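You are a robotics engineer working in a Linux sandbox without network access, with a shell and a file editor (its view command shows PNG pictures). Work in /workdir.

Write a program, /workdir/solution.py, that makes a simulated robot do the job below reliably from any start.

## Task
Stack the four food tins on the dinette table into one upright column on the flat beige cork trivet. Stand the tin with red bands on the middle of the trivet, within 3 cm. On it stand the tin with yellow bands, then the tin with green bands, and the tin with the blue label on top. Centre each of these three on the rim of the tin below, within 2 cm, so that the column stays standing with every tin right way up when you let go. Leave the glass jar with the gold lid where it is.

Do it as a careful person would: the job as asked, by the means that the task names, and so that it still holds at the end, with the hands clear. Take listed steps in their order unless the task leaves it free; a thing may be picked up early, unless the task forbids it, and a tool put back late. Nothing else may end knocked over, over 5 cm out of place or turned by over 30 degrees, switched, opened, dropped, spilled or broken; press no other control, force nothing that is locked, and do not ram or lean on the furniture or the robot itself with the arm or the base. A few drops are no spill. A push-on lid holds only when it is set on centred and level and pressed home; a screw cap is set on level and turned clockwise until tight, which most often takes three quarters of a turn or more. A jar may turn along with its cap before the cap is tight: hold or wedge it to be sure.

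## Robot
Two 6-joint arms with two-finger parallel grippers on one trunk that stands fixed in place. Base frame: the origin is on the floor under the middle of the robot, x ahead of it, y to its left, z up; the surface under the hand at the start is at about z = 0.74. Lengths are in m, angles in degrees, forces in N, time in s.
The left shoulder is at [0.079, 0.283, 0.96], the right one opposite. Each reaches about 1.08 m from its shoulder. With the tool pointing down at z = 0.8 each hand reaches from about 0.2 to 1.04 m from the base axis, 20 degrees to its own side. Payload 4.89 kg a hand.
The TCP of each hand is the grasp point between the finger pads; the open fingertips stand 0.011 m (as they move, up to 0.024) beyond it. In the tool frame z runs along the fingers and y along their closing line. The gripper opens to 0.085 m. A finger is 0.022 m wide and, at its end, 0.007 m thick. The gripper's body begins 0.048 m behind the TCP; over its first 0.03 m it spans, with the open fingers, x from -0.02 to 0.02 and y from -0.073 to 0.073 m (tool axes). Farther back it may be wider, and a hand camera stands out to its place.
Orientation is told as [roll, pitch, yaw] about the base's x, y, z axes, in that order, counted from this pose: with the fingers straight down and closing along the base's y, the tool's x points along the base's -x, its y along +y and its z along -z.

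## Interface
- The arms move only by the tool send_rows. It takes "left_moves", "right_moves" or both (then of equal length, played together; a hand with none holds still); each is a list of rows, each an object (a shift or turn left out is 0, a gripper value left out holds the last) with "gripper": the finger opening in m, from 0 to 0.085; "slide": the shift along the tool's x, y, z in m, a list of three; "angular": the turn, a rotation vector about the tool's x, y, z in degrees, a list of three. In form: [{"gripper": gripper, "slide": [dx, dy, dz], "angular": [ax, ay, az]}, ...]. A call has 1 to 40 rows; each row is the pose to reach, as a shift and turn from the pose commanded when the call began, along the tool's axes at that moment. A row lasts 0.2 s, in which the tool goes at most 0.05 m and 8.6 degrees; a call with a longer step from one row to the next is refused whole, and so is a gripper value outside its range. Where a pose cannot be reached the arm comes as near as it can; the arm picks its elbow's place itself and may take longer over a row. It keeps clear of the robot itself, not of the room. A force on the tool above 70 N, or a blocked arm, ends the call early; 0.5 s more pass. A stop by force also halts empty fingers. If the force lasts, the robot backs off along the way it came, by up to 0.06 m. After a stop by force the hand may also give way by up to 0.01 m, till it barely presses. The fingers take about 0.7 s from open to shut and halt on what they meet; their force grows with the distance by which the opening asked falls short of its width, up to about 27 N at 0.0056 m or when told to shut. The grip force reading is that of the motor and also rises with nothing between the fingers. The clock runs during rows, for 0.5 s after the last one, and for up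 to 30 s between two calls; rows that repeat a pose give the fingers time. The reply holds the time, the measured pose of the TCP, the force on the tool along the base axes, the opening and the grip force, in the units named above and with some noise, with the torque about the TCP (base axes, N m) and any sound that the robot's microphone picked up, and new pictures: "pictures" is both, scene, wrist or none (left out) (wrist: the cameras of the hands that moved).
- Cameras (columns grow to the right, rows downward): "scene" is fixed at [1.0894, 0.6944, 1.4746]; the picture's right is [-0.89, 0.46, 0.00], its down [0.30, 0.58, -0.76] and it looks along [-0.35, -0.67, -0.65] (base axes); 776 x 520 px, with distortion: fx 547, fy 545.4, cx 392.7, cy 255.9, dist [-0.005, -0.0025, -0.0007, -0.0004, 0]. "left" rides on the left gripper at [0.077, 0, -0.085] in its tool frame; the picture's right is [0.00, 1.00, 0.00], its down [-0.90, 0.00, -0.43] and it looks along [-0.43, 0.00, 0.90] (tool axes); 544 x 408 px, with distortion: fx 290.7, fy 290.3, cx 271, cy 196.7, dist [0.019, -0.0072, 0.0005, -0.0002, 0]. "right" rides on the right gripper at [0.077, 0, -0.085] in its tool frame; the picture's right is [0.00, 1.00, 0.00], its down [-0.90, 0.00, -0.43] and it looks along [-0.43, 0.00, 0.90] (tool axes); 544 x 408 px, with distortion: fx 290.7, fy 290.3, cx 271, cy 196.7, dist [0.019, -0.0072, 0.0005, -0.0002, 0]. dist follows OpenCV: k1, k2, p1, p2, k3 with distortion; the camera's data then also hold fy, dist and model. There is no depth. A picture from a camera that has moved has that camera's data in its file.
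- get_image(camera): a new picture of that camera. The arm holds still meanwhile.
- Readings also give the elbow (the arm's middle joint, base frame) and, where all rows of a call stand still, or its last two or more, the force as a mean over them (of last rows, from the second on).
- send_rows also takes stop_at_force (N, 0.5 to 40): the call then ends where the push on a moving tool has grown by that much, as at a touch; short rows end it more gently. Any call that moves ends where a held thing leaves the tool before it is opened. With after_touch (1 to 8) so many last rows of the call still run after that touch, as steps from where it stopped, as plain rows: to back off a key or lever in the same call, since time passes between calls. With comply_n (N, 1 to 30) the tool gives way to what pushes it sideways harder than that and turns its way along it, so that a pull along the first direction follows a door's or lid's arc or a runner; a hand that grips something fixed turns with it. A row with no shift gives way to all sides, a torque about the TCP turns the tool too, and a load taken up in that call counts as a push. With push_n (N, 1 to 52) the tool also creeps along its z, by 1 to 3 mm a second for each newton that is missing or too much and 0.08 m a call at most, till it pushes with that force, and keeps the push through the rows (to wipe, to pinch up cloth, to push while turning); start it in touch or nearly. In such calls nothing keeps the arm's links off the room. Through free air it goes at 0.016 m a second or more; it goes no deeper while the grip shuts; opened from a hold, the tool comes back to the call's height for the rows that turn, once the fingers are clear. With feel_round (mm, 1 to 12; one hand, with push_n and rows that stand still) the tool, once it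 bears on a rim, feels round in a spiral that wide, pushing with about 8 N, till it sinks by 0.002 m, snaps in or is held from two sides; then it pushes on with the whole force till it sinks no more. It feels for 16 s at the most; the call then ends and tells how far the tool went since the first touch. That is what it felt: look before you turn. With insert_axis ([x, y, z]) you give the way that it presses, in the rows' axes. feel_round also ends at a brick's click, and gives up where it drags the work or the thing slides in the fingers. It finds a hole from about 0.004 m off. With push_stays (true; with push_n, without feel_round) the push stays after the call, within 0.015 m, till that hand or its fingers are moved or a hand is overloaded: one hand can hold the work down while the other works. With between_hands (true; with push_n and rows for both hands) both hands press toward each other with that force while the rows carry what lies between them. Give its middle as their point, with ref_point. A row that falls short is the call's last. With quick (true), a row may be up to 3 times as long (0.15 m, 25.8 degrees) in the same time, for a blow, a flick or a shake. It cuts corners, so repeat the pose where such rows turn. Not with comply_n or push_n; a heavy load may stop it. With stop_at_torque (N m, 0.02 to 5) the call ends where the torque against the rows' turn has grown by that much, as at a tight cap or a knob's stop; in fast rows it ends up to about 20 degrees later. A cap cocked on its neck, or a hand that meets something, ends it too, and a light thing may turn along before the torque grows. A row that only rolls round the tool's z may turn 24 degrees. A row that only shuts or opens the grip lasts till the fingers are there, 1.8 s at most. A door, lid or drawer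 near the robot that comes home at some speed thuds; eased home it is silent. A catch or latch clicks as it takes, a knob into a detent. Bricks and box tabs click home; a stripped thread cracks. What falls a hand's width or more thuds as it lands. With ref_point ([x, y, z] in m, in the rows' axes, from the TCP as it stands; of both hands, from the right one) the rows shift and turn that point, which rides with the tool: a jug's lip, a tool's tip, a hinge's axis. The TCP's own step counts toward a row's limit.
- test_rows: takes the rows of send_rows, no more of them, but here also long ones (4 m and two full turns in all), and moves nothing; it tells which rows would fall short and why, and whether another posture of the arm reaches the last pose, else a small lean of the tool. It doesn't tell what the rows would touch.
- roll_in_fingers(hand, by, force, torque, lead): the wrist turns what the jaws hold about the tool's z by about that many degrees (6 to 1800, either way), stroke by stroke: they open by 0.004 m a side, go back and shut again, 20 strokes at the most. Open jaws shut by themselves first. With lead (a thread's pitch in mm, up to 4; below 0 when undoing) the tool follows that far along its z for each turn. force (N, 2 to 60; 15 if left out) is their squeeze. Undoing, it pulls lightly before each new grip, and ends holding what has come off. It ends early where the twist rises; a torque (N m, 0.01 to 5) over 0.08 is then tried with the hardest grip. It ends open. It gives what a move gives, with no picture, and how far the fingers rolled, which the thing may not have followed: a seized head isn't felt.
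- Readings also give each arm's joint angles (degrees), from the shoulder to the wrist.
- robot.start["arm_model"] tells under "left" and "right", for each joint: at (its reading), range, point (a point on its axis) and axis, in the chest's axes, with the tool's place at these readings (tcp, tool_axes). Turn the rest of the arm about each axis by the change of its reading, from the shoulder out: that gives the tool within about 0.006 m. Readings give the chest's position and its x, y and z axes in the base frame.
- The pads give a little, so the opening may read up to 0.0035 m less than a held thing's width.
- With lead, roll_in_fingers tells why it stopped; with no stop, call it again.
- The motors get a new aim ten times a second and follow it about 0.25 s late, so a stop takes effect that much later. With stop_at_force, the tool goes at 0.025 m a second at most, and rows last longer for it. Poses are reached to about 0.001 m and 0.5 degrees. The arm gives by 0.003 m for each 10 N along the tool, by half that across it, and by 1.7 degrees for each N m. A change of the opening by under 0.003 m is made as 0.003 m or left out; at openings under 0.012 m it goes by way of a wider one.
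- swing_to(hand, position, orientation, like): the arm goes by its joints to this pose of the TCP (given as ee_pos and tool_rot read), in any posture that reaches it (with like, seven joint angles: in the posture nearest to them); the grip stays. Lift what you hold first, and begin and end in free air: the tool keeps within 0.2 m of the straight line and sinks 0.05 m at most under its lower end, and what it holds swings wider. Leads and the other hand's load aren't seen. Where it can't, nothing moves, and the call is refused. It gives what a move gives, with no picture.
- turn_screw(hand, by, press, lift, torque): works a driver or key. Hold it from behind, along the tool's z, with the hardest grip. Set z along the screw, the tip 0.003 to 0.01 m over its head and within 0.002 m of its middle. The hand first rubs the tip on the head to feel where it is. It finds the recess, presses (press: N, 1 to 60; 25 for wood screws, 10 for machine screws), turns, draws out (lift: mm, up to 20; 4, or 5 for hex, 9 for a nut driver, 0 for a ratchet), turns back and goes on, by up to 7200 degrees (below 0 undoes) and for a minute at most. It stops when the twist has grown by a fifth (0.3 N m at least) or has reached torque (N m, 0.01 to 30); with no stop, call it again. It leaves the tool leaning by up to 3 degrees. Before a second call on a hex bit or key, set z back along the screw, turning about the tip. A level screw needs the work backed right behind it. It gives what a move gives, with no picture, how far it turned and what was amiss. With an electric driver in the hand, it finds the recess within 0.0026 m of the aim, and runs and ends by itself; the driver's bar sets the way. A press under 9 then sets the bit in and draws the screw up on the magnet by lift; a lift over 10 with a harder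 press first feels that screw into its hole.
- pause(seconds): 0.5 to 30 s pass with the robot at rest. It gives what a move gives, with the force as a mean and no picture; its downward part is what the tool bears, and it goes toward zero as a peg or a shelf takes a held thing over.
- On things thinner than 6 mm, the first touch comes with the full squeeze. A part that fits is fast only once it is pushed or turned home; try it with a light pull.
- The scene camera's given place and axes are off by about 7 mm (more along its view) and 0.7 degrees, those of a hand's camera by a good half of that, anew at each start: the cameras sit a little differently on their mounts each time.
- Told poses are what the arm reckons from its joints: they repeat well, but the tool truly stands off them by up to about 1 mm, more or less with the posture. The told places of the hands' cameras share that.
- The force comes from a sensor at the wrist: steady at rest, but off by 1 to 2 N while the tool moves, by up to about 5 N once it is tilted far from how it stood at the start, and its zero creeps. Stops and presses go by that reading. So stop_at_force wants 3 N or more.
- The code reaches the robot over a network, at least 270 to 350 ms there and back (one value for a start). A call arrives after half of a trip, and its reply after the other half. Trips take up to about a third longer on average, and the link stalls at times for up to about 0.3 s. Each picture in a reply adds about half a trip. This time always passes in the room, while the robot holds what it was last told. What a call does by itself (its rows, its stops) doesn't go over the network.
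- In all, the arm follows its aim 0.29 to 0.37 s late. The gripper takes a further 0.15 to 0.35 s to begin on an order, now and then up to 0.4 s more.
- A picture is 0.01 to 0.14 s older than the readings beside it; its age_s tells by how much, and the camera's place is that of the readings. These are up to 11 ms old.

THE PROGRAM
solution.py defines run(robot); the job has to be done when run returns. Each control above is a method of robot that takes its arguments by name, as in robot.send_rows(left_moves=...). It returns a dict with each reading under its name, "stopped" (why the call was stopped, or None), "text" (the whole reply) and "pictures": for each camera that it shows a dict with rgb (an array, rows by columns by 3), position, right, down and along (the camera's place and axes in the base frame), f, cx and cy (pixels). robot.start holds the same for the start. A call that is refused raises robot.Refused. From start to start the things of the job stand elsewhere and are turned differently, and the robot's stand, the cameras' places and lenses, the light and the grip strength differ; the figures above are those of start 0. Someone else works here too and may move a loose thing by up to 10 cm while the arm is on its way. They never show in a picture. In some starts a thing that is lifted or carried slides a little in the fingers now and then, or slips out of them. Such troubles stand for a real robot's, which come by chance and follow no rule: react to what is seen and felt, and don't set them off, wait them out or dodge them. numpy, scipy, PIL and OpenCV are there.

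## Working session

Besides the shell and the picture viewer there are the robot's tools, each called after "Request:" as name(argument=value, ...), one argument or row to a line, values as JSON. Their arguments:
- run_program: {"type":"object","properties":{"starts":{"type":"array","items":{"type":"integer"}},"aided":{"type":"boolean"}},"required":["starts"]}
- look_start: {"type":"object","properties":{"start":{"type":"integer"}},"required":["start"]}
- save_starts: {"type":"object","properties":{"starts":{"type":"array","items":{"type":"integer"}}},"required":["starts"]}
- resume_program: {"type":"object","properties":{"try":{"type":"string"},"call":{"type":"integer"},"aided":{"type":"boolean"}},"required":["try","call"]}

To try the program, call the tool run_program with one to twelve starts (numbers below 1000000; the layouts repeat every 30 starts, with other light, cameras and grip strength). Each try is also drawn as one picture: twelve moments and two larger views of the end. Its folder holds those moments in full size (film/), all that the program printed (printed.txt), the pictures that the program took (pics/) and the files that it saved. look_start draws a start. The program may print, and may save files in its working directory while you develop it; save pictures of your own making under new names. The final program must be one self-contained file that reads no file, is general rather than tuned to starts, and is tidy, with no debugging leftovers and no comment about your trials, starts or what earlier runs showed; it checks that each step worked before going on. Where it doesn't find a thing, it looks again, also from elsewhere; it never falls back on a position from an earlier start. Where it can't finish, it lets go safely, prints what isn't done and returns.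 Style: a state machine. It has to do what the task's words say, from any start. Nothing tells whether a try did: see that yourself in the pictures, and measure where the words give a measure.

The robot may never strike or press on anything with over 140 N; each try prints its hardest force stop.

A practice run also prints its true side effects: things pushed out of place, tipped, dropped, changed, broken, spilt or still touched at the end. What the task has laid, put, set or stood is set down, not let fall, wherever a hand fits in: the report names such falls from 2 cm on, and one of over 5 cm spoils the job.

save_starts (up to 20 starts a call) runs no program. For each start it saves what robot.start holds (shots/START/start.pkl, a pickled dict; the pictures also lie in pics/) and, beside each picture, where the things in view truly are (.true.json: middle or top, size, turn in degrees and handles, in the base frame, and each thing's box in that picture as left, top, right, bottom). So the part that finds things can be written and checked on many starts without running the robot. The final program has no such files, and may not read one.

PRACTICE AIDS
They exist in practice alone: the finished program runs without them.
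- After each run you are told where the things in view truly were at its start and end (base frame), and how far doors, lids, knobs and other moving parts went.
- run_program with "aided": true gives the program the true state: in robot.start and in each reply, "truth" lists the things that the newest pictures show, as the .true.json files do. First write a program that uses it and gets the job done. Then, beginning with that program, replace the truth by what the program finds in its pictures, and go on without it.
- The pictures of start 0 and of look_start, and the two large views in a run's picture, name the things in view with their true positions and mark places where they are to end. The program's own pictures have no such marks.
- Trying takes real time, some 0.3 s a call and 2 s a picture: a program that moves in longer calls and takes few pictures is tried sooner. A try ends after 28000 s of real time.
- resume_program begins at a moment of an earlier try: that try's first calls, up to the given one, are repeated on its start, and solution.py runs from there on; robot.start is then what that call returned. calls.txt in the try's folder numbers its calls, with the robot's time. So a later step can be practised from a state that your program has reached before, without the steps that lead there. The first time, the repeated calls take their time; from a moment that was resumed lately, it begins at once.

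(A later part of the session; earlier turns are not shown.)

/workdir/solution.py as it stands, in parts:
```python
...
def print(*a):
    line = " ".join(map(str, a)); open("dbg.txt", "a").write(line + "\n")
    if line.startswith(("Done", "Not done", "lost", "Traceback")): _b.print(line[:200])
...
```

```bash
cd /workdir/dev; mkdir -p v4 && cp head.py vis1.py vis2.py motion.py job.py full.py v4/; sh build.sh final; grep -n 'DEBUG\|open(\|pickle\|print(\|truth\|time\.' ../solution.py; awk 'length>120{print FNR": "length}' ../solution.py; sed -n '1,32p' ../solution.py; sed -n '/^# -* the job/,/# -- seeing/p' ../solution.py; tail -5 ../solution.py; grep -n -B3 -A1 '^# ---------' ../solution.py | head -40
```

```text
1301 ../solution.py
1064:        print("Done: the four tins stand in one column on the trivet. Off centre: " + ", ".join(offsets) + ".")
1070:        print(f"Not done: {self.trouble}. Not known to be on the column: {', '.join(left)}.")
"""Stack four food tins on the cork trivet: red, yellow, green and blue, from the bottom up.

Job is a state machine. Its main round is

    choose -> approach -> survey -> choose -> grasp -> lift -> carry -> lower -> release -> choose

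and each state checks its own result by picture, grip width or touch. A tin that slips leads to
recover, a thing that is not found to search, a hand that does not get through to withdraw. The
run ends in finish, or in give_up, which lets go and tells what is not done.

Table finds the things by fitting their shapes and colours to the pictures. Arm plans grips and
paths that keep clear of them.
"""
import itertools
from dataclasses import dataclass, field

import cv2
import numpy as np
from scipy.spatial import ConvexHull
from scipy.spatial.transform import Rotation

TABLE_Z = 0.74
TIN_R, TIN_H = 0.037, 0.11
TRIVET_H, JAR_H = 0.012, 0.10
TRIVET_CORNERS = np.array([[-0.070, -0.025], [0.018, -0.042], [0.072, -0.015], [0.066, 0.033], [-0.052, 0.038]])
ORDER = ("red", "yellow", "green", "blue")
NAMES = (*ORDER, "jar", "trivet")
OPEN = 0.085
CLOSE = 0.008  # the doubt about a thing's place after a look from near by
UP = np.array([0.0, 0.0, 1.0])
WORK_MIDDLE = np.array([0.75, 0.0, TABLE_Z])  # of the area that is searched

# ---------------------------------------------------------------- the job

EMPTY_STRIDE, LOADED_STRIDE = 0.04, 0.035
MOST_MOVES = 80
# Where a hand waits (the first) and where else it looks from: x, y to its own side, z, lean.
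LOOKOUTS = [(0.45, 0.45, 1.24, 0.55), (0.75, 0.38, 1.20, 0.1), (0.45, 0.12, 1.24, 0.2), (0.55, 0.45, 1.05, 0.6)]
LEVEL_AXES = level(np.arange(8) * np.pi / 4)


def stands_on(tin, below):
    """Whether a tin stands right way up and well centred on the trivet or on another tin."""
    slack = (0.016 if below.name == "trivet" else 0.01) + sum(max(thing.doubt - 0.004, 0) for thing in (tin, below))
    return tin.upright and tin.rests_on(below) and apart(tin.centre, below.centre) < slack


def standing_on(name, below):
    return Thing(name, np.r_[below.centre[:2], below.top + TIN_H / 2])


def clearance(thing, other):
    """The level gap between two things."""
    return min(np.hypot(a[0] - b[0], a[1] - b[1]) - a[4] - b[4] for a in thing.cylinders() for b in other.cylinders())


@dataclass
class Move:
    """One transfer of a tin: to the goal, or onto the named support wherever that then is."""
    arm: Arm
    pick: np.ndarray
    goal: Thing
    support: str = None


class Job:
    """A state machine: each state is a method that returns the next state, or None at the end."""

    def __init__(self, robot):
        self.robot, self.table = robot, Table()
        self.arms = {side: Arm(robot, side) for side in ("left", "right")}
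        self.move = self.load = None
        self.least_fit = 0.0    # the score from which a picture is believed about the held tin
        self.unseated = set()   # tins that were not set down by hand where they now are
        self.moves = self.lookouts = self.approaches = self.alignments = 0
        self.trouble = ""

    def run(self):
        state = self.begin
        while state:
            try:
                state = state()
            except self.robot.Refused as refusal:
                state = None if state == self.give_up else self.failed(f"the robot refused a move ({refusal})")

    # -- states

    def begin(self):
        """Find all things, in pictures from where the hands start and from where they wait."""
        views = self.views(self.robot.start["pictures"])
        for arm in self.arms.values():
            self.park(arm)
        self.table.observe(views + self.views(self.pictures()))
        return self.choose

    def survey(self):
        """Check all things against new pictures."""
        self.table.observe(self.views(self.pictures()))
        return self.choose

    def search(self):
        """Something is missing or seems out of reach: look again from another place."""
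        lookouts = list(itertools.product(LOOKOUTS, self.arms.values()))
        if self.lookouts >= len(lookouts):
            missing = ", ".join(self.table.missing())
            return self.failed(f"could not find: {missing}" if missing else "found no way to go on with the tins")
        lookout, arm = lookouts[self.lookouts]
        self.lookouts += 1
        self.moves += 1
        self.make_room(arm)
        self.go(arm, self.outlook(arm, lookout))
        return self.survey

    def choose(self):
        """Decide from what stands where which tin to move next, and how."""
        if self.table.missing():
            return self.search
        column = self.column()
        if len(column) > len(ORDER):
            return self.finish
        if self.moves >= MOST_MOVES:
            return self.failed("too many moves went wrong")
        self.move = self.plan(column)
        if not self.move:
            return self.search
        self.lookouts = 0
        there = self.move.arm.is_at(shifted(self.move.pick, BACK_OFF), 0.02, 0.15)
        seen = self.table.fresh[self.move.goal.name] < CLOSE
        return self.grasp if there and (seen or self.approaches > 1) else self.approach

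    def approach(self):
        """Bring the open hand before the tin, and look again from there."""
        arm = self.move.arm
        self.moves += 1
        self.approaches += 1
        self.make_room(arm)
        if not self.go(arm, shifted(self.move.pick, BACK_OFF)):
            return self.withdraw
        return self.survey

    def grasp(self):
        """Feel forward, check that the tin is between the fingers, shut them and check the grip."""
        arm, pick, tin = self.move.arm, self.move.pick, self.table.things[self.move.goal.name]
        self.approaches = self.alignments = 0
        self.moves += 1
        reply = arm.follow([shifted(pick, BACK_OFF - 0.015), pick], 0.005, stop_at_force=6, pictures="wrist")
        seen = fit_resting(self.hand_view(arm, reply), tin, 0.005)
        slip = (seen.thing.centre - tin.centre) @ arm.axes
        between = arm.is_at(pick, 0.004, 0.05) and seen.margin > 0 and np.abs(slip).max() < 0.009
        if not between or not self.table.examine(seen.view, seen.thing, 2):
            arm.follow(shifted(arm.pose, BACK_OFF), 0.02)
            return self.survey
        arm.grip(0.0)
        if not self.gripping():
            arm.grip(OPEN)
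            arm.follow(shifted(arm.pose, BACK_OFF), 0.02)
            return self.survey
        self.load = Load.in_hand(seen.thing, arm)
        self.least_fit = min(0.5, 0.7 * seen.score)
        self.unseated.add(tin.name)
        del self.table.things[tin.name]
        return self.lift

    def lift(self):
        """Raise the tin a little; if it slides in the fingers, put it back to grip it anew."""
        arm, gripped = self.move.arm, self.load
        held = self.still_held(arm.follow(shifted(arm.pose, up=LIFT), 0.015, pictures="wrist"))
        return self.carry if held and np.linalg.norm(self.load.seat - gripped.seat) < 0.012 else self.recover

    def carry(self):
        """Bring the tin over its goal, and check there how it sits in the hand and where the goal is."""
        arm = self.move.arm
        self.alignments += 1
        pose = self.placing()
        if pose is None or self.alignments == 6:
            pose = self.change_goal()
        if pose is None or self.alignments > 10:
            return self.recover
        height = HOVER if self.move.support else LIFT
        path = arm.route(shifted(pose, up=height), self.obstacles(arm), self.load, self.hazard)
        if path is None:
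            return self.recover if self.change_goal() is None else self.carry
        reply = arm.follow(path, LOADED_STRIDE, pictures="both")
        if not self.still_held(reply):
            return self.recover
        if self.move.support:
            self.table.observe(self.views(self.pictures(reply)), [thing.name for thing in self.column()])
        pose = self.placing()
        return self.lower if pose is not None and arm.is_at(shifted(pose, up=height), 0.012, 0.08) else self.carry

    def lower(self):
        """Feel the tin down, and check that it has come to rest at its goal."""
        arm, pose, goal = self.move.arm, self.placing(), self.move.goal
        path = [shifted(pose, up=height) for height in (0.018, 0.007, -0.011)]
        reply = arm.follow(path, np.array([0.005, 0.005, 0.0015]), stop_at_force=4, pictures="wrist")
        if not self.still_held(reply):
            return self.recover
        tin = self.held()
        down, centred = abs(tin.bottom - goal.bottom) < 0.007, apart(tin.centre, goal.centre) < 0.008
        if down and centred and tin.axis @ goal.axis > 0.99:
            return self.release
        if not self.still_held(arm.follow(shifted(arm.pose, up=0.025), 0.015, pictures="wrist")):
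            return self.recover
        return self.carry

    def release(self):
        """Open, back off, and look whether the tin has stayed."""
        arm, tin, goal = self.move.arm, self.held(), self.move.goal
        arm.grip(OPEN)
        self.load = None
        self.unseated.discard(tin.name)
        self.table.things[tin.name] = Thing(tin.name, np.r_[tin.centre[:2], goal.centre[2]], goal.axis, 0.003)
        reply = arm.follow(shifted(arm.pose, BACK_OFF), 0.02, pictures="both")
        self.table.observe(self.views(self.pictures(reply)))
        return self.choose

    def recover(self):
        """The tin has left the fingers, or cannot be set down as planned: free the hand and look for it."""
        self.table.tumbled[self.move.goal.name] = 0
        for thing in self.table.things.values():
            thing.doubt = max(thing.doubt, 0.007)
        self.let_go(self.move.arm)
        return self.survey

    def withdraw(self):
        """The empty hand has not got through: take it up and out of the way."""
        self.rise(self.move.arm)
        self.park(self.move.arm)
        return self.survey

    def finish(self):
        """Take the hands clear, and look once more."""
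        busy = [arm for arm in self.arms.values() if not self.parked(arm)]
        if busy and all([self.park(arm) for arm in busy]):
            return self.survey
        column = self.column()
        offsets = (f"{tin.name} {1000 * apart(tin.centre, below.centre):.0f} mm"
                   for below, tin in zip(column, column[1:]))
        print("Done: the four tins stand in one column on the trivet. Off centre: " + ", ".join(offsets) + ".")
        return None

    def give_up(self):
        """Tell what is not done, set down what is held and take the hands clear."""
        left = ORDER[max(len(self.column()) - 1, 0):]
        print(f"Not done: {self.trouble}. Not known to be on the column: {', '.join(left)}.")
        for arm in self.arms.values():
            if arm.width < OPEN - 0.004:
                self.let_go(arm)
            self.park(arm)
        return None

    def failed(self, trouble):
        self.trouble = trouble
        return self.give_up

    # -- seeing
                arm.follow(path, LOADED_STRIDE)


def run(robot):
    Job(robot).run()
129-                for shift in shifts]
130-
131-
132:# ---------------------------------------------------------------- cameras
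133-
--
237-    return CAMERA_AT + best[:3], turns(best[None])[0] @ CAMERA_AXES
238-
239-
240:# ---------------------------------------------------------------- finding things
241-# A thing is known by its marks: (inner points, outer points, kind, weight). A kind from
--
613-            self.things[seen.name].axis = -self.things[seen.name].axis
614-        return belief >= 0
615-
616:# ---------------------------------------------------------------- arms
617-# A pose is [x, y, z, heading, lean, bank]. The fingers point straight down at lean 0 and ever
--
855-
856-
857-
858:# ---------------------------------------------------------------- the job
859-
```

```bash
cd /workdir/runs; grep -c 'obs' 01[2-7]*/dbg.txt | awk -F: '{s+=$2} END{print s" observations"}'; grep -H '[A-Z]?' 01[2-7]*/dbg.txt | grep -v '013_start95' | sed 's/ [a-z][a-z]=[^ ]*//g' | cut -c1-120; grep -c '^\[withdraw' 01[2-7]*/dbg.txt | grep -v ':0'; grep -H '^grasp.*True' 01[2-7]*/dbg.txt; grep -H '^lower.*False' 01[2-7]*/dbg.txt; grep -h '^lower' 01[2-7]*/dbg.txt | awk '{g=$6<0?-$6:$6; if(g>m)m=g; if($8>o)o=$8; if($10>t)t=$10} END{print NR, "max gap",m,"off",o,"tilt",t}'; grep -h '^grasp' 01[2-7]*/dbg.txt | sed 's/.*\] \(0\.[0-9]*\) \[.*/\1/' | sort -n | head -5
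cd /workdir/dev; python3 - <<'E'
for f in ('head.py','vis1.py','vis2.py','motion.py','job.py'):
    s=open(f).read().strip('\n')+'\n'
    open(f,'w').write(s if f=='head.py' else '\n\n'+s)
E
sh build.sh final; python3 - <<'E'
import re
s=open('/workdir/solution.py').read()
print(len(re.findall(r'\n{4,}',s)), len(re.findall(r' +\n',s)), s.count('\n'))
E
```

```text
998 observations
014_start95/dbg.txt:  obs1 RED? 
016_start122/dbg.txt:  obs5 TRIVET? {'red': 0.2}
016_start122/dbg.txt:  obs6 TRIVET? {'red': 0.2}
017_start131/dbg.txt:  obs10 GREEN? {'green': 0.0}
260 max gap 0.0056 off 0.0038 tilt 5.8
0.60
0.61
0.62
0.64
0.65
1301 ../solution.py
0 0 1301
```

Request:
run_program(
  starts=[139,140,141,142,143,144,145,146,147,148,149,150],
)

```text
start 139: the program ran to its end; ended at 176 s after 62 calls; force stops 0; side effects: none; picture: runs/018_start139/film.png
truly, at the start (base frame, m): tomatoes tin middle [0.551, 0.031, 0.795], turned -18.0 degrees; cork trivet middle [0.636, -0.081, 0.746], turned 81.0 degrees; sweetcorn tin middle [0.762, -0.174, 0.795], turned 67.0 degrees; pears tin middle [0.775, 0.176, 0.795], turned 137.0 degrees; chowder tin middle [1.045, -0.032, 0.795], turned 85.0 degrees
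truly, at the end (base frame, m): tomatoes tin middle [0.632, -0.081, 0.807], turned -20.0 degrees; cork trivet middle [0.636, -0.081, 0.746], turned 81.0 degrees; sweetcorn tin middle [0.631, -0.08, 0.917], turned 102.0 degrees; pears tin middle [0.631, -0.079, 1.027], turned 114.0 degrees; chowder tin middle [0.632, -0.077, 1.137], turned 85.0 degrees
Done: the four tins stand in one column on the trivet. Off centre: red 1 mm, yellow 1 mm, green 1 mm, blue 0 mm.

start 140: the program ran to its end; ended at 181 s after 63 calls; force stops 0; side effects: none; picture: runs/018_start140/film.png
truly, at the start (base frame, m): tomatoes tin middle [0.506, -0.068, 0.795], turned 150.0 degrees; cork trivet middle [0.699, -0.136, 0.746], turned -131.0 degrees; sweetcorn tin middle [0.797, -0.275, 0.795], turned 51.0 degrees; pears tin middle [0.654, 0.053, 0.795], turned -97.0 degrees; chowder tin middle [0.927, -0.082, 0.795], turned 118.0 degrees
truly, at the end (base frame, m): tomatoes tin middle [0.699, -0.134, 0.807], turned 157.0 degrees; cork trivet middle [0.699, -0.136, 0.746], turned -131.0 degrees; sweetcorn tin middle [0.698, -0.134, 0.917], turned 64.0 degrees; pears tin middle [0.698, -0.134, 1.027], turned -103.0 degrees; chowder tin middle [0.698, -0.135, 1.137], turned 107.0 degrees
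Done: the four tins stand in one column on the trivet. Off centre: red 1 mm, yellow 0 mm, green 0 mm, blue 1 mm.

start 141: the program ran to its end; ended at 305 s after 103 calls; force stops 0; side effects: none; picture: runs/018_start141/film.png
truly, at the start (base frame, m): tomatoes tin middle [0.677, 0.133, 0.795], turned 102.0 degrees; cork trivet middle [0.765, -0.175, 0.746], turned -28.0 degrees; sweetcorn tin middle [0.87, -0.301, 0.795], turned 29.0 degrees; pears tin middle [0.87, 0.081, 0.795], turned -41.0 degrees; chowder tin middle [0.982, -0.005, 0.795], turned 67.0 degrees
truly, at the end (base frame, m): tomatoes tin middle [0.761, -0.175, 0.807], turned 87.0 degrees; cork trivet middle [0.765, -0.175, 0.746], turned -28.0 degrees; sweetcorn tin middle [0.761, -0.174, 0.917], turned 39.0 degrees; pears tin middle [0.761, -0.174, 1.027], turned -88.0 degrees; chowder tin middle [0.761, -0.175, 1.137], turned 16.0 degrees
Done: the four tins stand in one column on the trivet. Off centre: red 5 mm, yellow 0 mm, green 0 mm, blue 1 mm.

start 142: the program ran to its end; ended at 193 s after 64 calls; force stops 0; side effects: none; picture: runs/018_start142/film.png
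truly, at the start (base frame, m): tomatoes tin middle [0.522, -0.029, 0.795], turned -35.0 degrees; cork trivet middle [0.633, -0.141, 0.746], turned -131.0 degrees; sweetcorn tin middle [0.832, -0.338, 0.795], turned 53.0 degrees; pears tin middle [0.682, 0.08, 0.795], turned -83.0 degrees; chowder tin middle [0.95, -0.106, 0.795], turned 31.0 degrees
truly, at the end (base frame, m): tomatoes tin middle [0.634, -0.139, 0.807], turned -35.0 degrees; cork trivet middle [0.633, -0.141, 0.746], turned -131.0 degrees; sweetcorn tin middle [0.634, -0.139, 0.917], turned 73.0 degrees; pears tin middle [0.634, -0.139, 1.027], turned -99.0 degrees; chowder tin middle [0.635, -0.138, 1.137], turned 20.0 degrees
Done: the four tins stand in one column on the trivet. Off centre: red 1 mm, yellow 1 mm, green 1 mm, blue 1 mm.

start 143: the program ran to its end; ended at 202 s after 63 calls; force stops 0; side effects: none; picture: runs/018_start143/film.png
truly, at the start (base frame, m): tomatoes tin middle [0.373, -0.017, 0.795], turned 33.0 degrees; cork trivet middle [0.617, -0.15, 0.746], turned 51.0 degrees; sweetcorn tin middle [0.714, -0.225, 0.795], turned 65.0 degrees; pears tin middle [0.548, 0.033, 0.795], turned -93.0 degrees; chowder tin middle [0.805, -0.094, 0.795], turned 111.0 degrees; marmalade jar middle [0.752, 0.052, 0.79], turned -45.0 degrees
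truly, at the end (base frame, m): tomatoes tin middle [0.615, -0.15, 0.807], turned 42.0 degrees; cork trivet middle [0.617, -0.15, 0.746], turned 51.0 degrees; sweetcorn tin middle [0.616, -0.15, 0.917], turned 64.0 degrees; pears tin middle [0.617, -0.151, 1.027], turned -110.0 degrees; chowder tin middle [0.618, -0.152, 1.137], turned 100.0 degrees
Done: the four tins stand in one column on the trivet. Off centre: red 2 mm, yellow 1 mm, green 1 mm, blue 1 mm.

start 144: the program ran to its end; ended at 194 s after 67 calls; force stops 0; side effects: none; picture: runs/018_start144/film.png
truly, at the start (base frame, m): tomatoes tin middle [0.605, 0.144, 0.795], turned 147.0 degrees; cork trivet middle [0.673, -0.041, 0.746], turned 173.0 degrees; sweetcorn tin middle [0.971, -0.118, 0.795], turned -7.0 degrees; pears tin middle [0.843, 0.151, 0.795], turned 82.0 degrees; chowder tin middle [1.061, 0.142, 0.795], turned -50.0 degrees
truly, at the end (base frame, m): tomatoes tin middle [0.675, -0.043, 0.807], turned 137.0 degrees; cork trivet middle [0.673, -0.041, 0.746], turned 173.0 degrees; sweetcorn tin middle [0.675, -0.043, 0.917], turned 6.0 degrees; pears tin middle [0.675, -0.043, 1.027], turned 12.0 degrees; chowder tin middle [0.675, -0.044, 1.137], turned -89.0 degrees
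Done: the four tins stand in one column on the trivet. Off centre: red 2 mm, yellow 1 mm, green 0 mm, blue 1 mm.

start 145: the program ran to its end; ended at 182 s after 65 calls; force stops 0; side effects: none; picture: runs/018_start145/film.png
truly, at the start (base frame, m): tomatoes tin middle [0.585, 0.007, 0.795], turned -11.0 degrees; cork trivet middle [0.854, -0.163, 0.746], turned -138.0 degrees; sweetcorn tin middle [0.715, -0.225, 0.795], turned 63.0 degrees; pears tin middle [0.769, 0.161, 0.795], turned -67.0 degrees; chowder tin middle [0.979, -0.214, 0.795], turned 28.0 degrees; marmalade jar middle [0.863, 0.092, 0.79], turned -45.0 degrees
truly, at the end (base frame, m): tomatoes tin middle [0.856, -0.163, 0.807], turned -69.0 degrees; cork trivet middle [0.854, -0.163, 0.746], turned -138.0 degrees; sweetcorn tin middle [0.855, -0.163, 0.917], turned 69.0 degrees; pears tin middle [0.854, -0.163, 1.027], turned -43.0 degrees; chowder tin middle [0.854, -0.163, 1.137], turned -29.0 degrees
Done: the four tins stand in one column on the trivet. Off centre: red 1 mm, yellow 1 mm, green 1 mm, blue 1 mm.

start 146: the program ran to its end; ended at 192 s after 67 calls; force stops 0; side effects: none; picture: runs/018_start146/film.png
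truly, at the start (base frame, m): tomatoes tin middle [0.541, 0.141, 0.795], turned -133.0 degrees; cork trivet middle [0.783, -0.024, 0.746], turned 15.0 degrees; sweetcorn tin middle [0.875, -0.199, 0.795], turned 80.0 degrees; pears tin middle [0.76, 0.291, 0.795], turned -124.0 degrees; chowder tin middle [0.977, 0.081, 0.795], turned 177.0 degrees; marmalade jar middle [0.869, 0.192, 0.79], turned -45.0 degrees
truly, at the end (base frame, m): tomatoes tin middle [0.779, -0.022, 0.807], turned -136.0 degrees; cork trivet middle [0.783, -0.024, 0.746], turned 15.0 degrees; sweetcorn tin middle [0.779, -0.023, 0.917], turned 94.0 degrees; pears tin middle [0.778, -0.023, 1.027], turned -145.0 degrees; chowder tin middle [0.778, -0.023, 1.137], turned 156.0 degrees
Done: the four tins stand in one column on the trivet. Off centre: red 2 mm, yellow 1 mm, green 1 mm, blue 1 mm.

start 147: the program ran to its end; ended at 187 s after 61 calls; force stops 0; side effects: none; picture: runs/018_start147/film.png
truly, at the start (base frame, m): tomatoes tin middle [0.714, -0.014, 0.795], turned 149.0 degrees; cork trivet middle [0.612, 0.102, 0.746], turned 30.0 degrees; sweetcorn tin middle [0.894, -0.059, 0.795], turned 34.0 degrees; pears tin middle [0.796, 0.242, 0.795], turned 168.0 degrees; chowder tin middle [1.069, 0.098, 0.795], turned -21.0 degrees
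truly, at the end (base frame, m): tomatoes tin middle [0.611, 0.102, 0.807], turned 153.0 degrees; cork trivet middle [0.613, 0.102, 0.746], turned 30.0 degrees; sweetcorn tin middle [0.611, 0.102, 0.917], turned 34.0 degrees; pears tin middle [0.611, 0.101, 1.027], turned 151.0 degrees; chowder tin middle [0.613, 0.101, 1.137], turned -42.0 degrees
Done: the four tins stand in one column on the trivet. Off centre: red 1 mm, yellow 0 mm, green 1 mm, blue 1 mm.

start 148: the program ran to its end; ended at 230 s after 78 calls; force stops 0; side effects: none; picture: runs/018_start148/film.png
truly, at the start (base frame, m): tomatoes tin middle [0.668, -0.05, 0.795], turned 108.0 degrees; cork trivet middle [0.982, -0.08, 0.746], turned 168.0 degrees; sweetcorn tin middle [0.894, -0.216, 0.795], turned -105.0 degrees; pears tin middle [0.674, 0.118, 0.795], turned -147.0 degrees; chowder tin middle [0.907, 0.031, 0.795], turned -141.0 degrees
truly, at the end (base frame, m): tomatoes tin middle [0.983, -0.081, 0.807], turned 13.0 degrees; cork trivet middle [0.982, -0.08, 0.746], turned 168.0 degrees; sweetcorn tin middle [0.984, -0.082, 0.917], turned -98.0 degrees; pears tin middle [0.985, -0.082, 1.027], turned -169.0 degrees; chowder tin middle [0.988, -0.081, 1.137], turned -141.0 degrees
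Done: the four tins stand in one column on the trivet. Off centre: red 1 mm, yellow 1 mm, green 0 mm, blue 1 mm.

start 149: the program ran to its end; ended at 1289 s after 444 calls; force stops 0; side effects: chowder tin1 tipped; picture: runs/018_start149/film.png
truly, at the start (base frame, m): tomatoes tin middle [0.581, 0.214, 0.795], turned -104.0 degrees; cork trivet middle [0.771, 0.18, 0.746], turned 54.0 degrees; sweetcorn tin middle [0.91, -0.033, 0.795], turned 38.0 degrees; pears tin middle [0.735, 0.318, 0.795], turned -146.0 degrees; chowder tin middle [0.954, 0.115, 0.795], turned -158.0 degrees; marmalade jar middle [0.87, 0.262, 0.79], turned -45.0 degrees
truly, at the end (base frame, m): tomatoes tin middle [0.769, 0.178, 0.807], turned -111.0 degrees; cork trivet middle [0.771, 0.18, 0.746], turned 54.0 degrees; sweetcorn tin middle [0.88, 0.039, 0.795], turned 34.0 degrees; pears tin middle [0.611, 0.221, 0.795], turned -145.0 degrees; chowder tin middle [1.019, 0.151, 0.775], turned 128.0 degrees
Not done: found no way to go on with the tins. Not known to be on the column: yellow, green, blue.

start 150: the program ran to its end; ended at 217 s after 75 calls; force stops 0; side effects: none; picture: runs/018_start150/film.png
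truly, at the start (base frame, m): tomatoes tin middle [0.783, 0.132, 0.795], turned -146.0 degrees; cork trivet middle [0.879, 0.309, 0.746], turned 171.0 degrees; sweetcorn tin middle [1.0, -0.133, 0.795], turned -67.0 degrees; pears tin middle [0.701, 0.267, 0.795], turned 25.0 degrees; chowder tin middle [0.881, 0.071, 0.795], turned -112.0 degrees
truly, at the end (base frame, m): tomatoes tin middle [0.876, 0.306, 0.807], turned -150.0 degrees; cork trivet middle [0.879, 0.309, 0.746], turned 171.0 degrees; sweetcorn tin middle [0.877, 0.306, 0.917], turned -64.0 degrees; pears tin middle [0.877, 0.306, 1.027], turned 30.0 degrees; chowder tin middle [0.878, 0.307, 1.137], turned -97.0 degrees
Done: the four tins stand in one column on the trivet. Off centre: red 1 mm, yellow 1 mm, green 0 mm, blue 1 mm.
```

View /workdir/runs/018_start149/film.png

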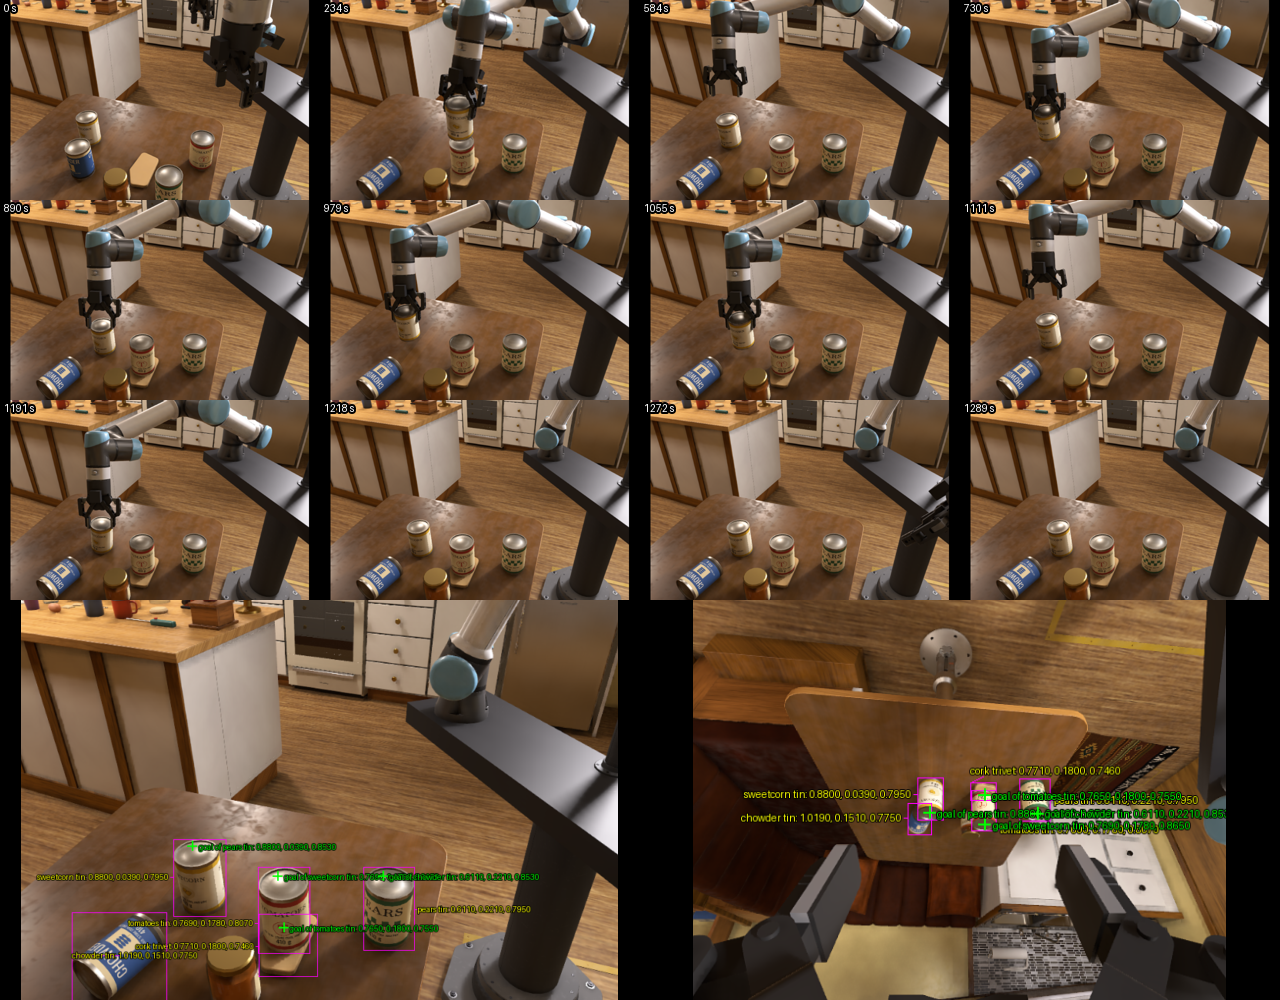

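```bash
cd /workdir/runs/018_start149; ls | head; ls pics 2>/dev/null | wc -l; cat printed.txt | tail -3; awk '{printf "%s:%s:%s ", $1,int($2),substr($4,1,1)}' calls.txt | cut -c1-4500
```

```text
calls.txt
film
film.png
pics
printed.txt
solution.py
792
Not done: found no way to go on with the tins. Not known to be on the column: yellow, green, blue.
1:4:s 2:8:s 3:8:g 4:9:g 5:9:g 6:35:s 7:35:g 8:35:g 9:36:g 10:41:s 11:44:s 12:46:s 13:50:s 14:51:g 15:56:s 16:58:s 17:61:s 18:62:g 19:66:s 20:67:g 21:67:g 22:68:g 23:73:s 24:76:s 25:78:s 26:83:s 27:84:g 28:89:s 29:91:s 30:94:s 31:95:g 32:102:s 33:106:s 34:106:g 35:107:g 36:107:g 37:113:s 38:115:s 39:118:s 40:123:s 41:124:g 42:129:s 43:131:s 44:134:s 45:135:g 46:140:s 47:146:s 48:146:g 49:147:g 50:147:g 51:153:s 52:155:s 53:158:s 54:161:s 55:162:p 56:165:s 57:167:s 58:167:g 59:168:g 60:169:g 61:183:s 62:184:g 63:184:g 64:185:g 65:193:s 66:195:s 67:197:s 68:203:s 69:207:s 70:209:s 71:212:s 72:212:g 73:219:s 74:220:g 75:220:g 76:221:g 77:229:s 78:231:s 79:233:s 80:238:s 81:239:p 82:241:s 83:243:s 84:243:g 85:244:g 86:244:g 87:260:s 88:260:g 89:260:g 90:261:g 91:268:s 92:270:s 93:272:s 94:276:s 95:280:s 96:282:s 97:285:s 98:286:g 99:292:s 100:295:s 101:297:s 102:300:s 103:305:s 104:307:s 105:309:s 106:310:g 107:317:s 108:320:s 109:322:s 110:325:s 111:330:s 112:332:s 113:335:s 114:335:g 115:342:s 116:345:s 117:347:s 118:349:p 119:351:s 120:353:s 121:355:s 122:356:g 123:356:g 124:356:g 125:370:s 126:370:g 127:370:g 128:371:g 129:378:s 130:381:s 131:383:s 132:386:s 133:390:s 134:392:s 135:395:s 136:396:g 137:403:s 138:405:s 139:407:s 140:411:s 141:415:s 142:417:s 143:420:s 144:421:g 145:428:s 146:430:s 147:433:s 148:436:s 149:440:s 150:443:s 151:445:s 152:446:g 153:453:s 154:456:s 155:458:s 156:461:s 157:466:s 158:468:s 159:470:s 160:471:g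 161:478:s 162:480:s 163:482:s 164:486:s 165:490:s 166:495:s 167:497:s 168:500:s 169:500:g 170:505:s 171:505:g 172:506:g 173:506:g 174:513:s 175:516:s 176:518:s 177:521:s 178:526:s 179:528:s 180:531:s 181:531:g 182:538:s 183:541:s 184:543:s 185:547:s 186:551:s 187:553:s 188:556:s 189:556:g 190:563:s 191:566:s 192:568:s 193:571:s 194:575:s 195:579:s 196:581:s 197:584:s 198:585:g 199:589:s 200:589:g 201:590:g 202:591:g 203:597:s 204:600:s 205:602:s 206:605:s 207:610:s 208:612:s 209:614:s 210:615:g 211:622:s 212:624:s 213:626:s 214:630:s 215:634:s 216:636:s 217:639:s 218:640:g 219:647:s 220:649:s 221:651:s 222:655:s 223:658:s 224:661:s 225:663:s 226:664:g 227:671:s 228:674:s 229:676:s 230:679:s 231:683:s 232:686:s 233:689:s 234:689:g 235:696:s 236:699:s 237:701:s 238:704:s 239:709:s 240:711:s 241:714:s 242:714:g 243:721:s 244:724:s 245:726:s 246:729:s 247:734:s 248:736:s 249:739:s 250:739:g 251:746:s 252:748:s 253:751:s 254:753:p 255:755:s 256:757:s 257:759:s 258:759:g 259:760:g 260:760:g 261:774:s 262:774:g 263:774:g 264:775:g 265:781:s 266:784:s 267:786:s 268:789:s 269:794:s 270:796:s 271:799:s 272:799:g 273:806:s 274:809:s 275:811:s 276:814:s 277:818:s 278:821:s 279:824:s 280:824:g 281:831:s 282:834:s 283:836:s 284:839:s 285:844:s 286:846:s 287:849:s 288:849:g 289:856:s 290:859:s 291:861:s 292:864:s 293:869:s 294:871:s 295:874:s 296:874:g 297:881:s 298:884:s 299:886:s 300:889:s 301:893:s 302:895:p 303:898:s 304:900:s 305:900:g 306:901:g 307:901:g 308:914:s 309:914:g 310:915:g 311:915:g 312:922:s 313:925:s 314:927:s 315:930:s 316:934:s 317:937:s 318:939:s 319:940:g 320:946:s 321:949:s 322:951:s 323:955:s 324:959:s 325:961:s 326:964:s 327:965:g 328:971:s 329:974:s 330:976:s 331:979:s 332:984:s 333:986:s 334:988:s 335:989:g 336:996:s 337:998:s 338:1000:s 339:1004:s 340:1008:s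 341:1011:s 342:1013:s 343:1014:g 344:1021:s 345:1023:s 346:1026:s 347:1029:s 348:1034:s 349:1036:s 350:1038:s 351:1039:g 352:1046:s 353:1049:s 354:1051:s 355:1055:s 356:1059:s 357:1061:s 358:1064:s 359:1065:g 360:1072:s 361:1074:s 362:1076:s 363:1079:s 364:1084:s 365:1086:s 366:1089:s 367:1089:g 368:1096:s 369:1099:s 370:1102:s 371:1104:p 372:1106:s 373:1107:s 374:1110:s 375:1110:g 376:1111:g 377:1111:g 378:1124:s 379:1124:g 380:1125:g 381:1125:g 382:1132:s 383:1135:s 384:1137:s 385:1140:s 386:1145:s 387:1147:s 388:1149:s 389:1150:g 390:1157:s 391:1159:s 392:1162:s 393:1165:s 394:1169:s 395:1171:s 396:1174:s 397:1175:g 398:1182:s 399:1184:s 400:1187:s 401:1191:s 402:1194:s 403:1198:s 404:1200:s 405:1203:s 406:1204:g 407:1211:s 408:1212:g 409:1212:g 410:1213:g 411:1217:s 412:1218:g 413:1218:g 414:1219:g 415:1225:s 416:1225:g 417:1226:g 418:1226:g 419:1232:s 420:1236:s 421:1237:g 422:1237:g 423:1238:g 424:1244:s 425:1248:s 426:1248:g 427:1249:g 428:1250:g 429:1256:s 430:1260:s 431:1260:g 432:1261:g 433:1261:g 434:1268:s 435:1271:s 436:1272:g 437:1272:g 438:1272:g 439:1278:s 440:1281:s 441:1282:g 442:1282:g 443:1283:g 444:1288:s 
```

```bash
cd /workdir; ls; ls dev; wc -l solution.py dev/*.py; cat dev/build.sh; for s in 139 140 141 142 143 144 145 146 147 148 149 150; do echo -n "$s: "; grep -c pause runs/018_start$s/calls.txt; done
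```

```text
__pycache__
dev
pics
runs
shots
solution.py
start0
a.png
aided.py
b.png
build.sh
collect.py
common.py
crops.py
data.py
dbg.py
ends.py
ev.py
ev1.pkl
ev1.py
ev2.pkl
ev2.py
ev3.pkl
ev3.py
ev4.py
ev5.py
evabs.pkl
evabs.py
evheld.py
fit_pads.py
full.py
full_a.py
head.py
heldfit.py
jars.pkl
jars.py
job.py
job_v1.py
m0.png
m12.png
m18.png
m24.png
m6.png
mont.py
motion.py
motion_v1.py
o5.txt
ob.py
plansim.py
prop.py
ps2.py
ps3.py
ps4.py
ps_out.txt
replay.py
seed.py
show.py
stats.py
t1.py
t2.py
t3.py
t4.py
t5.py
t6.py
t7.py
t8.py
t9.py
unwrap.py
v2
v3
v4
view.py
vis1.py
vis1_old.py
vis2.py
vis2_old.py
vis2_v1.py
  1301 solution.py
    83 dev/aided.py
    80 dev/collect.py
    11 dev/common.py
    16 dev/crops.py
    39 dev/data.py
    40 dev/dbg.py
    24 dev/ends.py
    26 dev/ev.py
    30 dev/ev1.py
    47 dev/ev2.py
    34 dev/ev3.py
    28 dev/ev4.py
    26 dev/ev5.py
    27 dev/evabs.py
    22 dev/evheld.py
    52 dev/fit_pads.py
  1305 dev/full.py
  1210 dev/full_a.py
   129 dev/head.py
    30 dev/heldfit.py
    10 dev/jars.py
   450 dev/job.py
   448 dev/job_v1.py
    14 dev/mont.py
   241 dev/motion.py
   228 dev/motion_v1.py
     9 dev/ob.py
    68 dev/plansim.py
    11 dev/prop.py
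    10 dev/ps2.py
    27 dev/ps3.py
    28 dev/ps4.py
    31 dev/replay.py
    12 dev/seed.py
    10 dev/show.py
    28 dev/stats.py
    16 dev/t1.py
    31 dev/t2.py
     9 dev/t3.py
    36 dev/t4.py
    24 dev/t5.py
    28 dev/t6.py
    11 dev/t7.py
    21 dev/t8.py
    29 dev/t9.py
    19 dev/unwrap.py
    46 dev/view.py
   108 dev/vis1.py
    90 dev/vis1_old.py
   377 dev/vis2.py
   184 dev/vis2_old.py
   347 dev/vis2_v1.py
  7561 total
cd /workdir/dev
cat head.py vis1.py vis2.py motion.py job.py > full.py
if [ "$1" = final ]; then grep -v '# DEBUG' full.py > ../solution.py; else cat full.py dbg.py > ../solution.py; fi
python3 -m py_compile ../solution.py; wc -l ../solution.py
139: 0
140: 0
141: 1
142: 0
143: 0
144: 0
145: 0
146: 0
147: 0
148: 1
149: 6
150: 0
```

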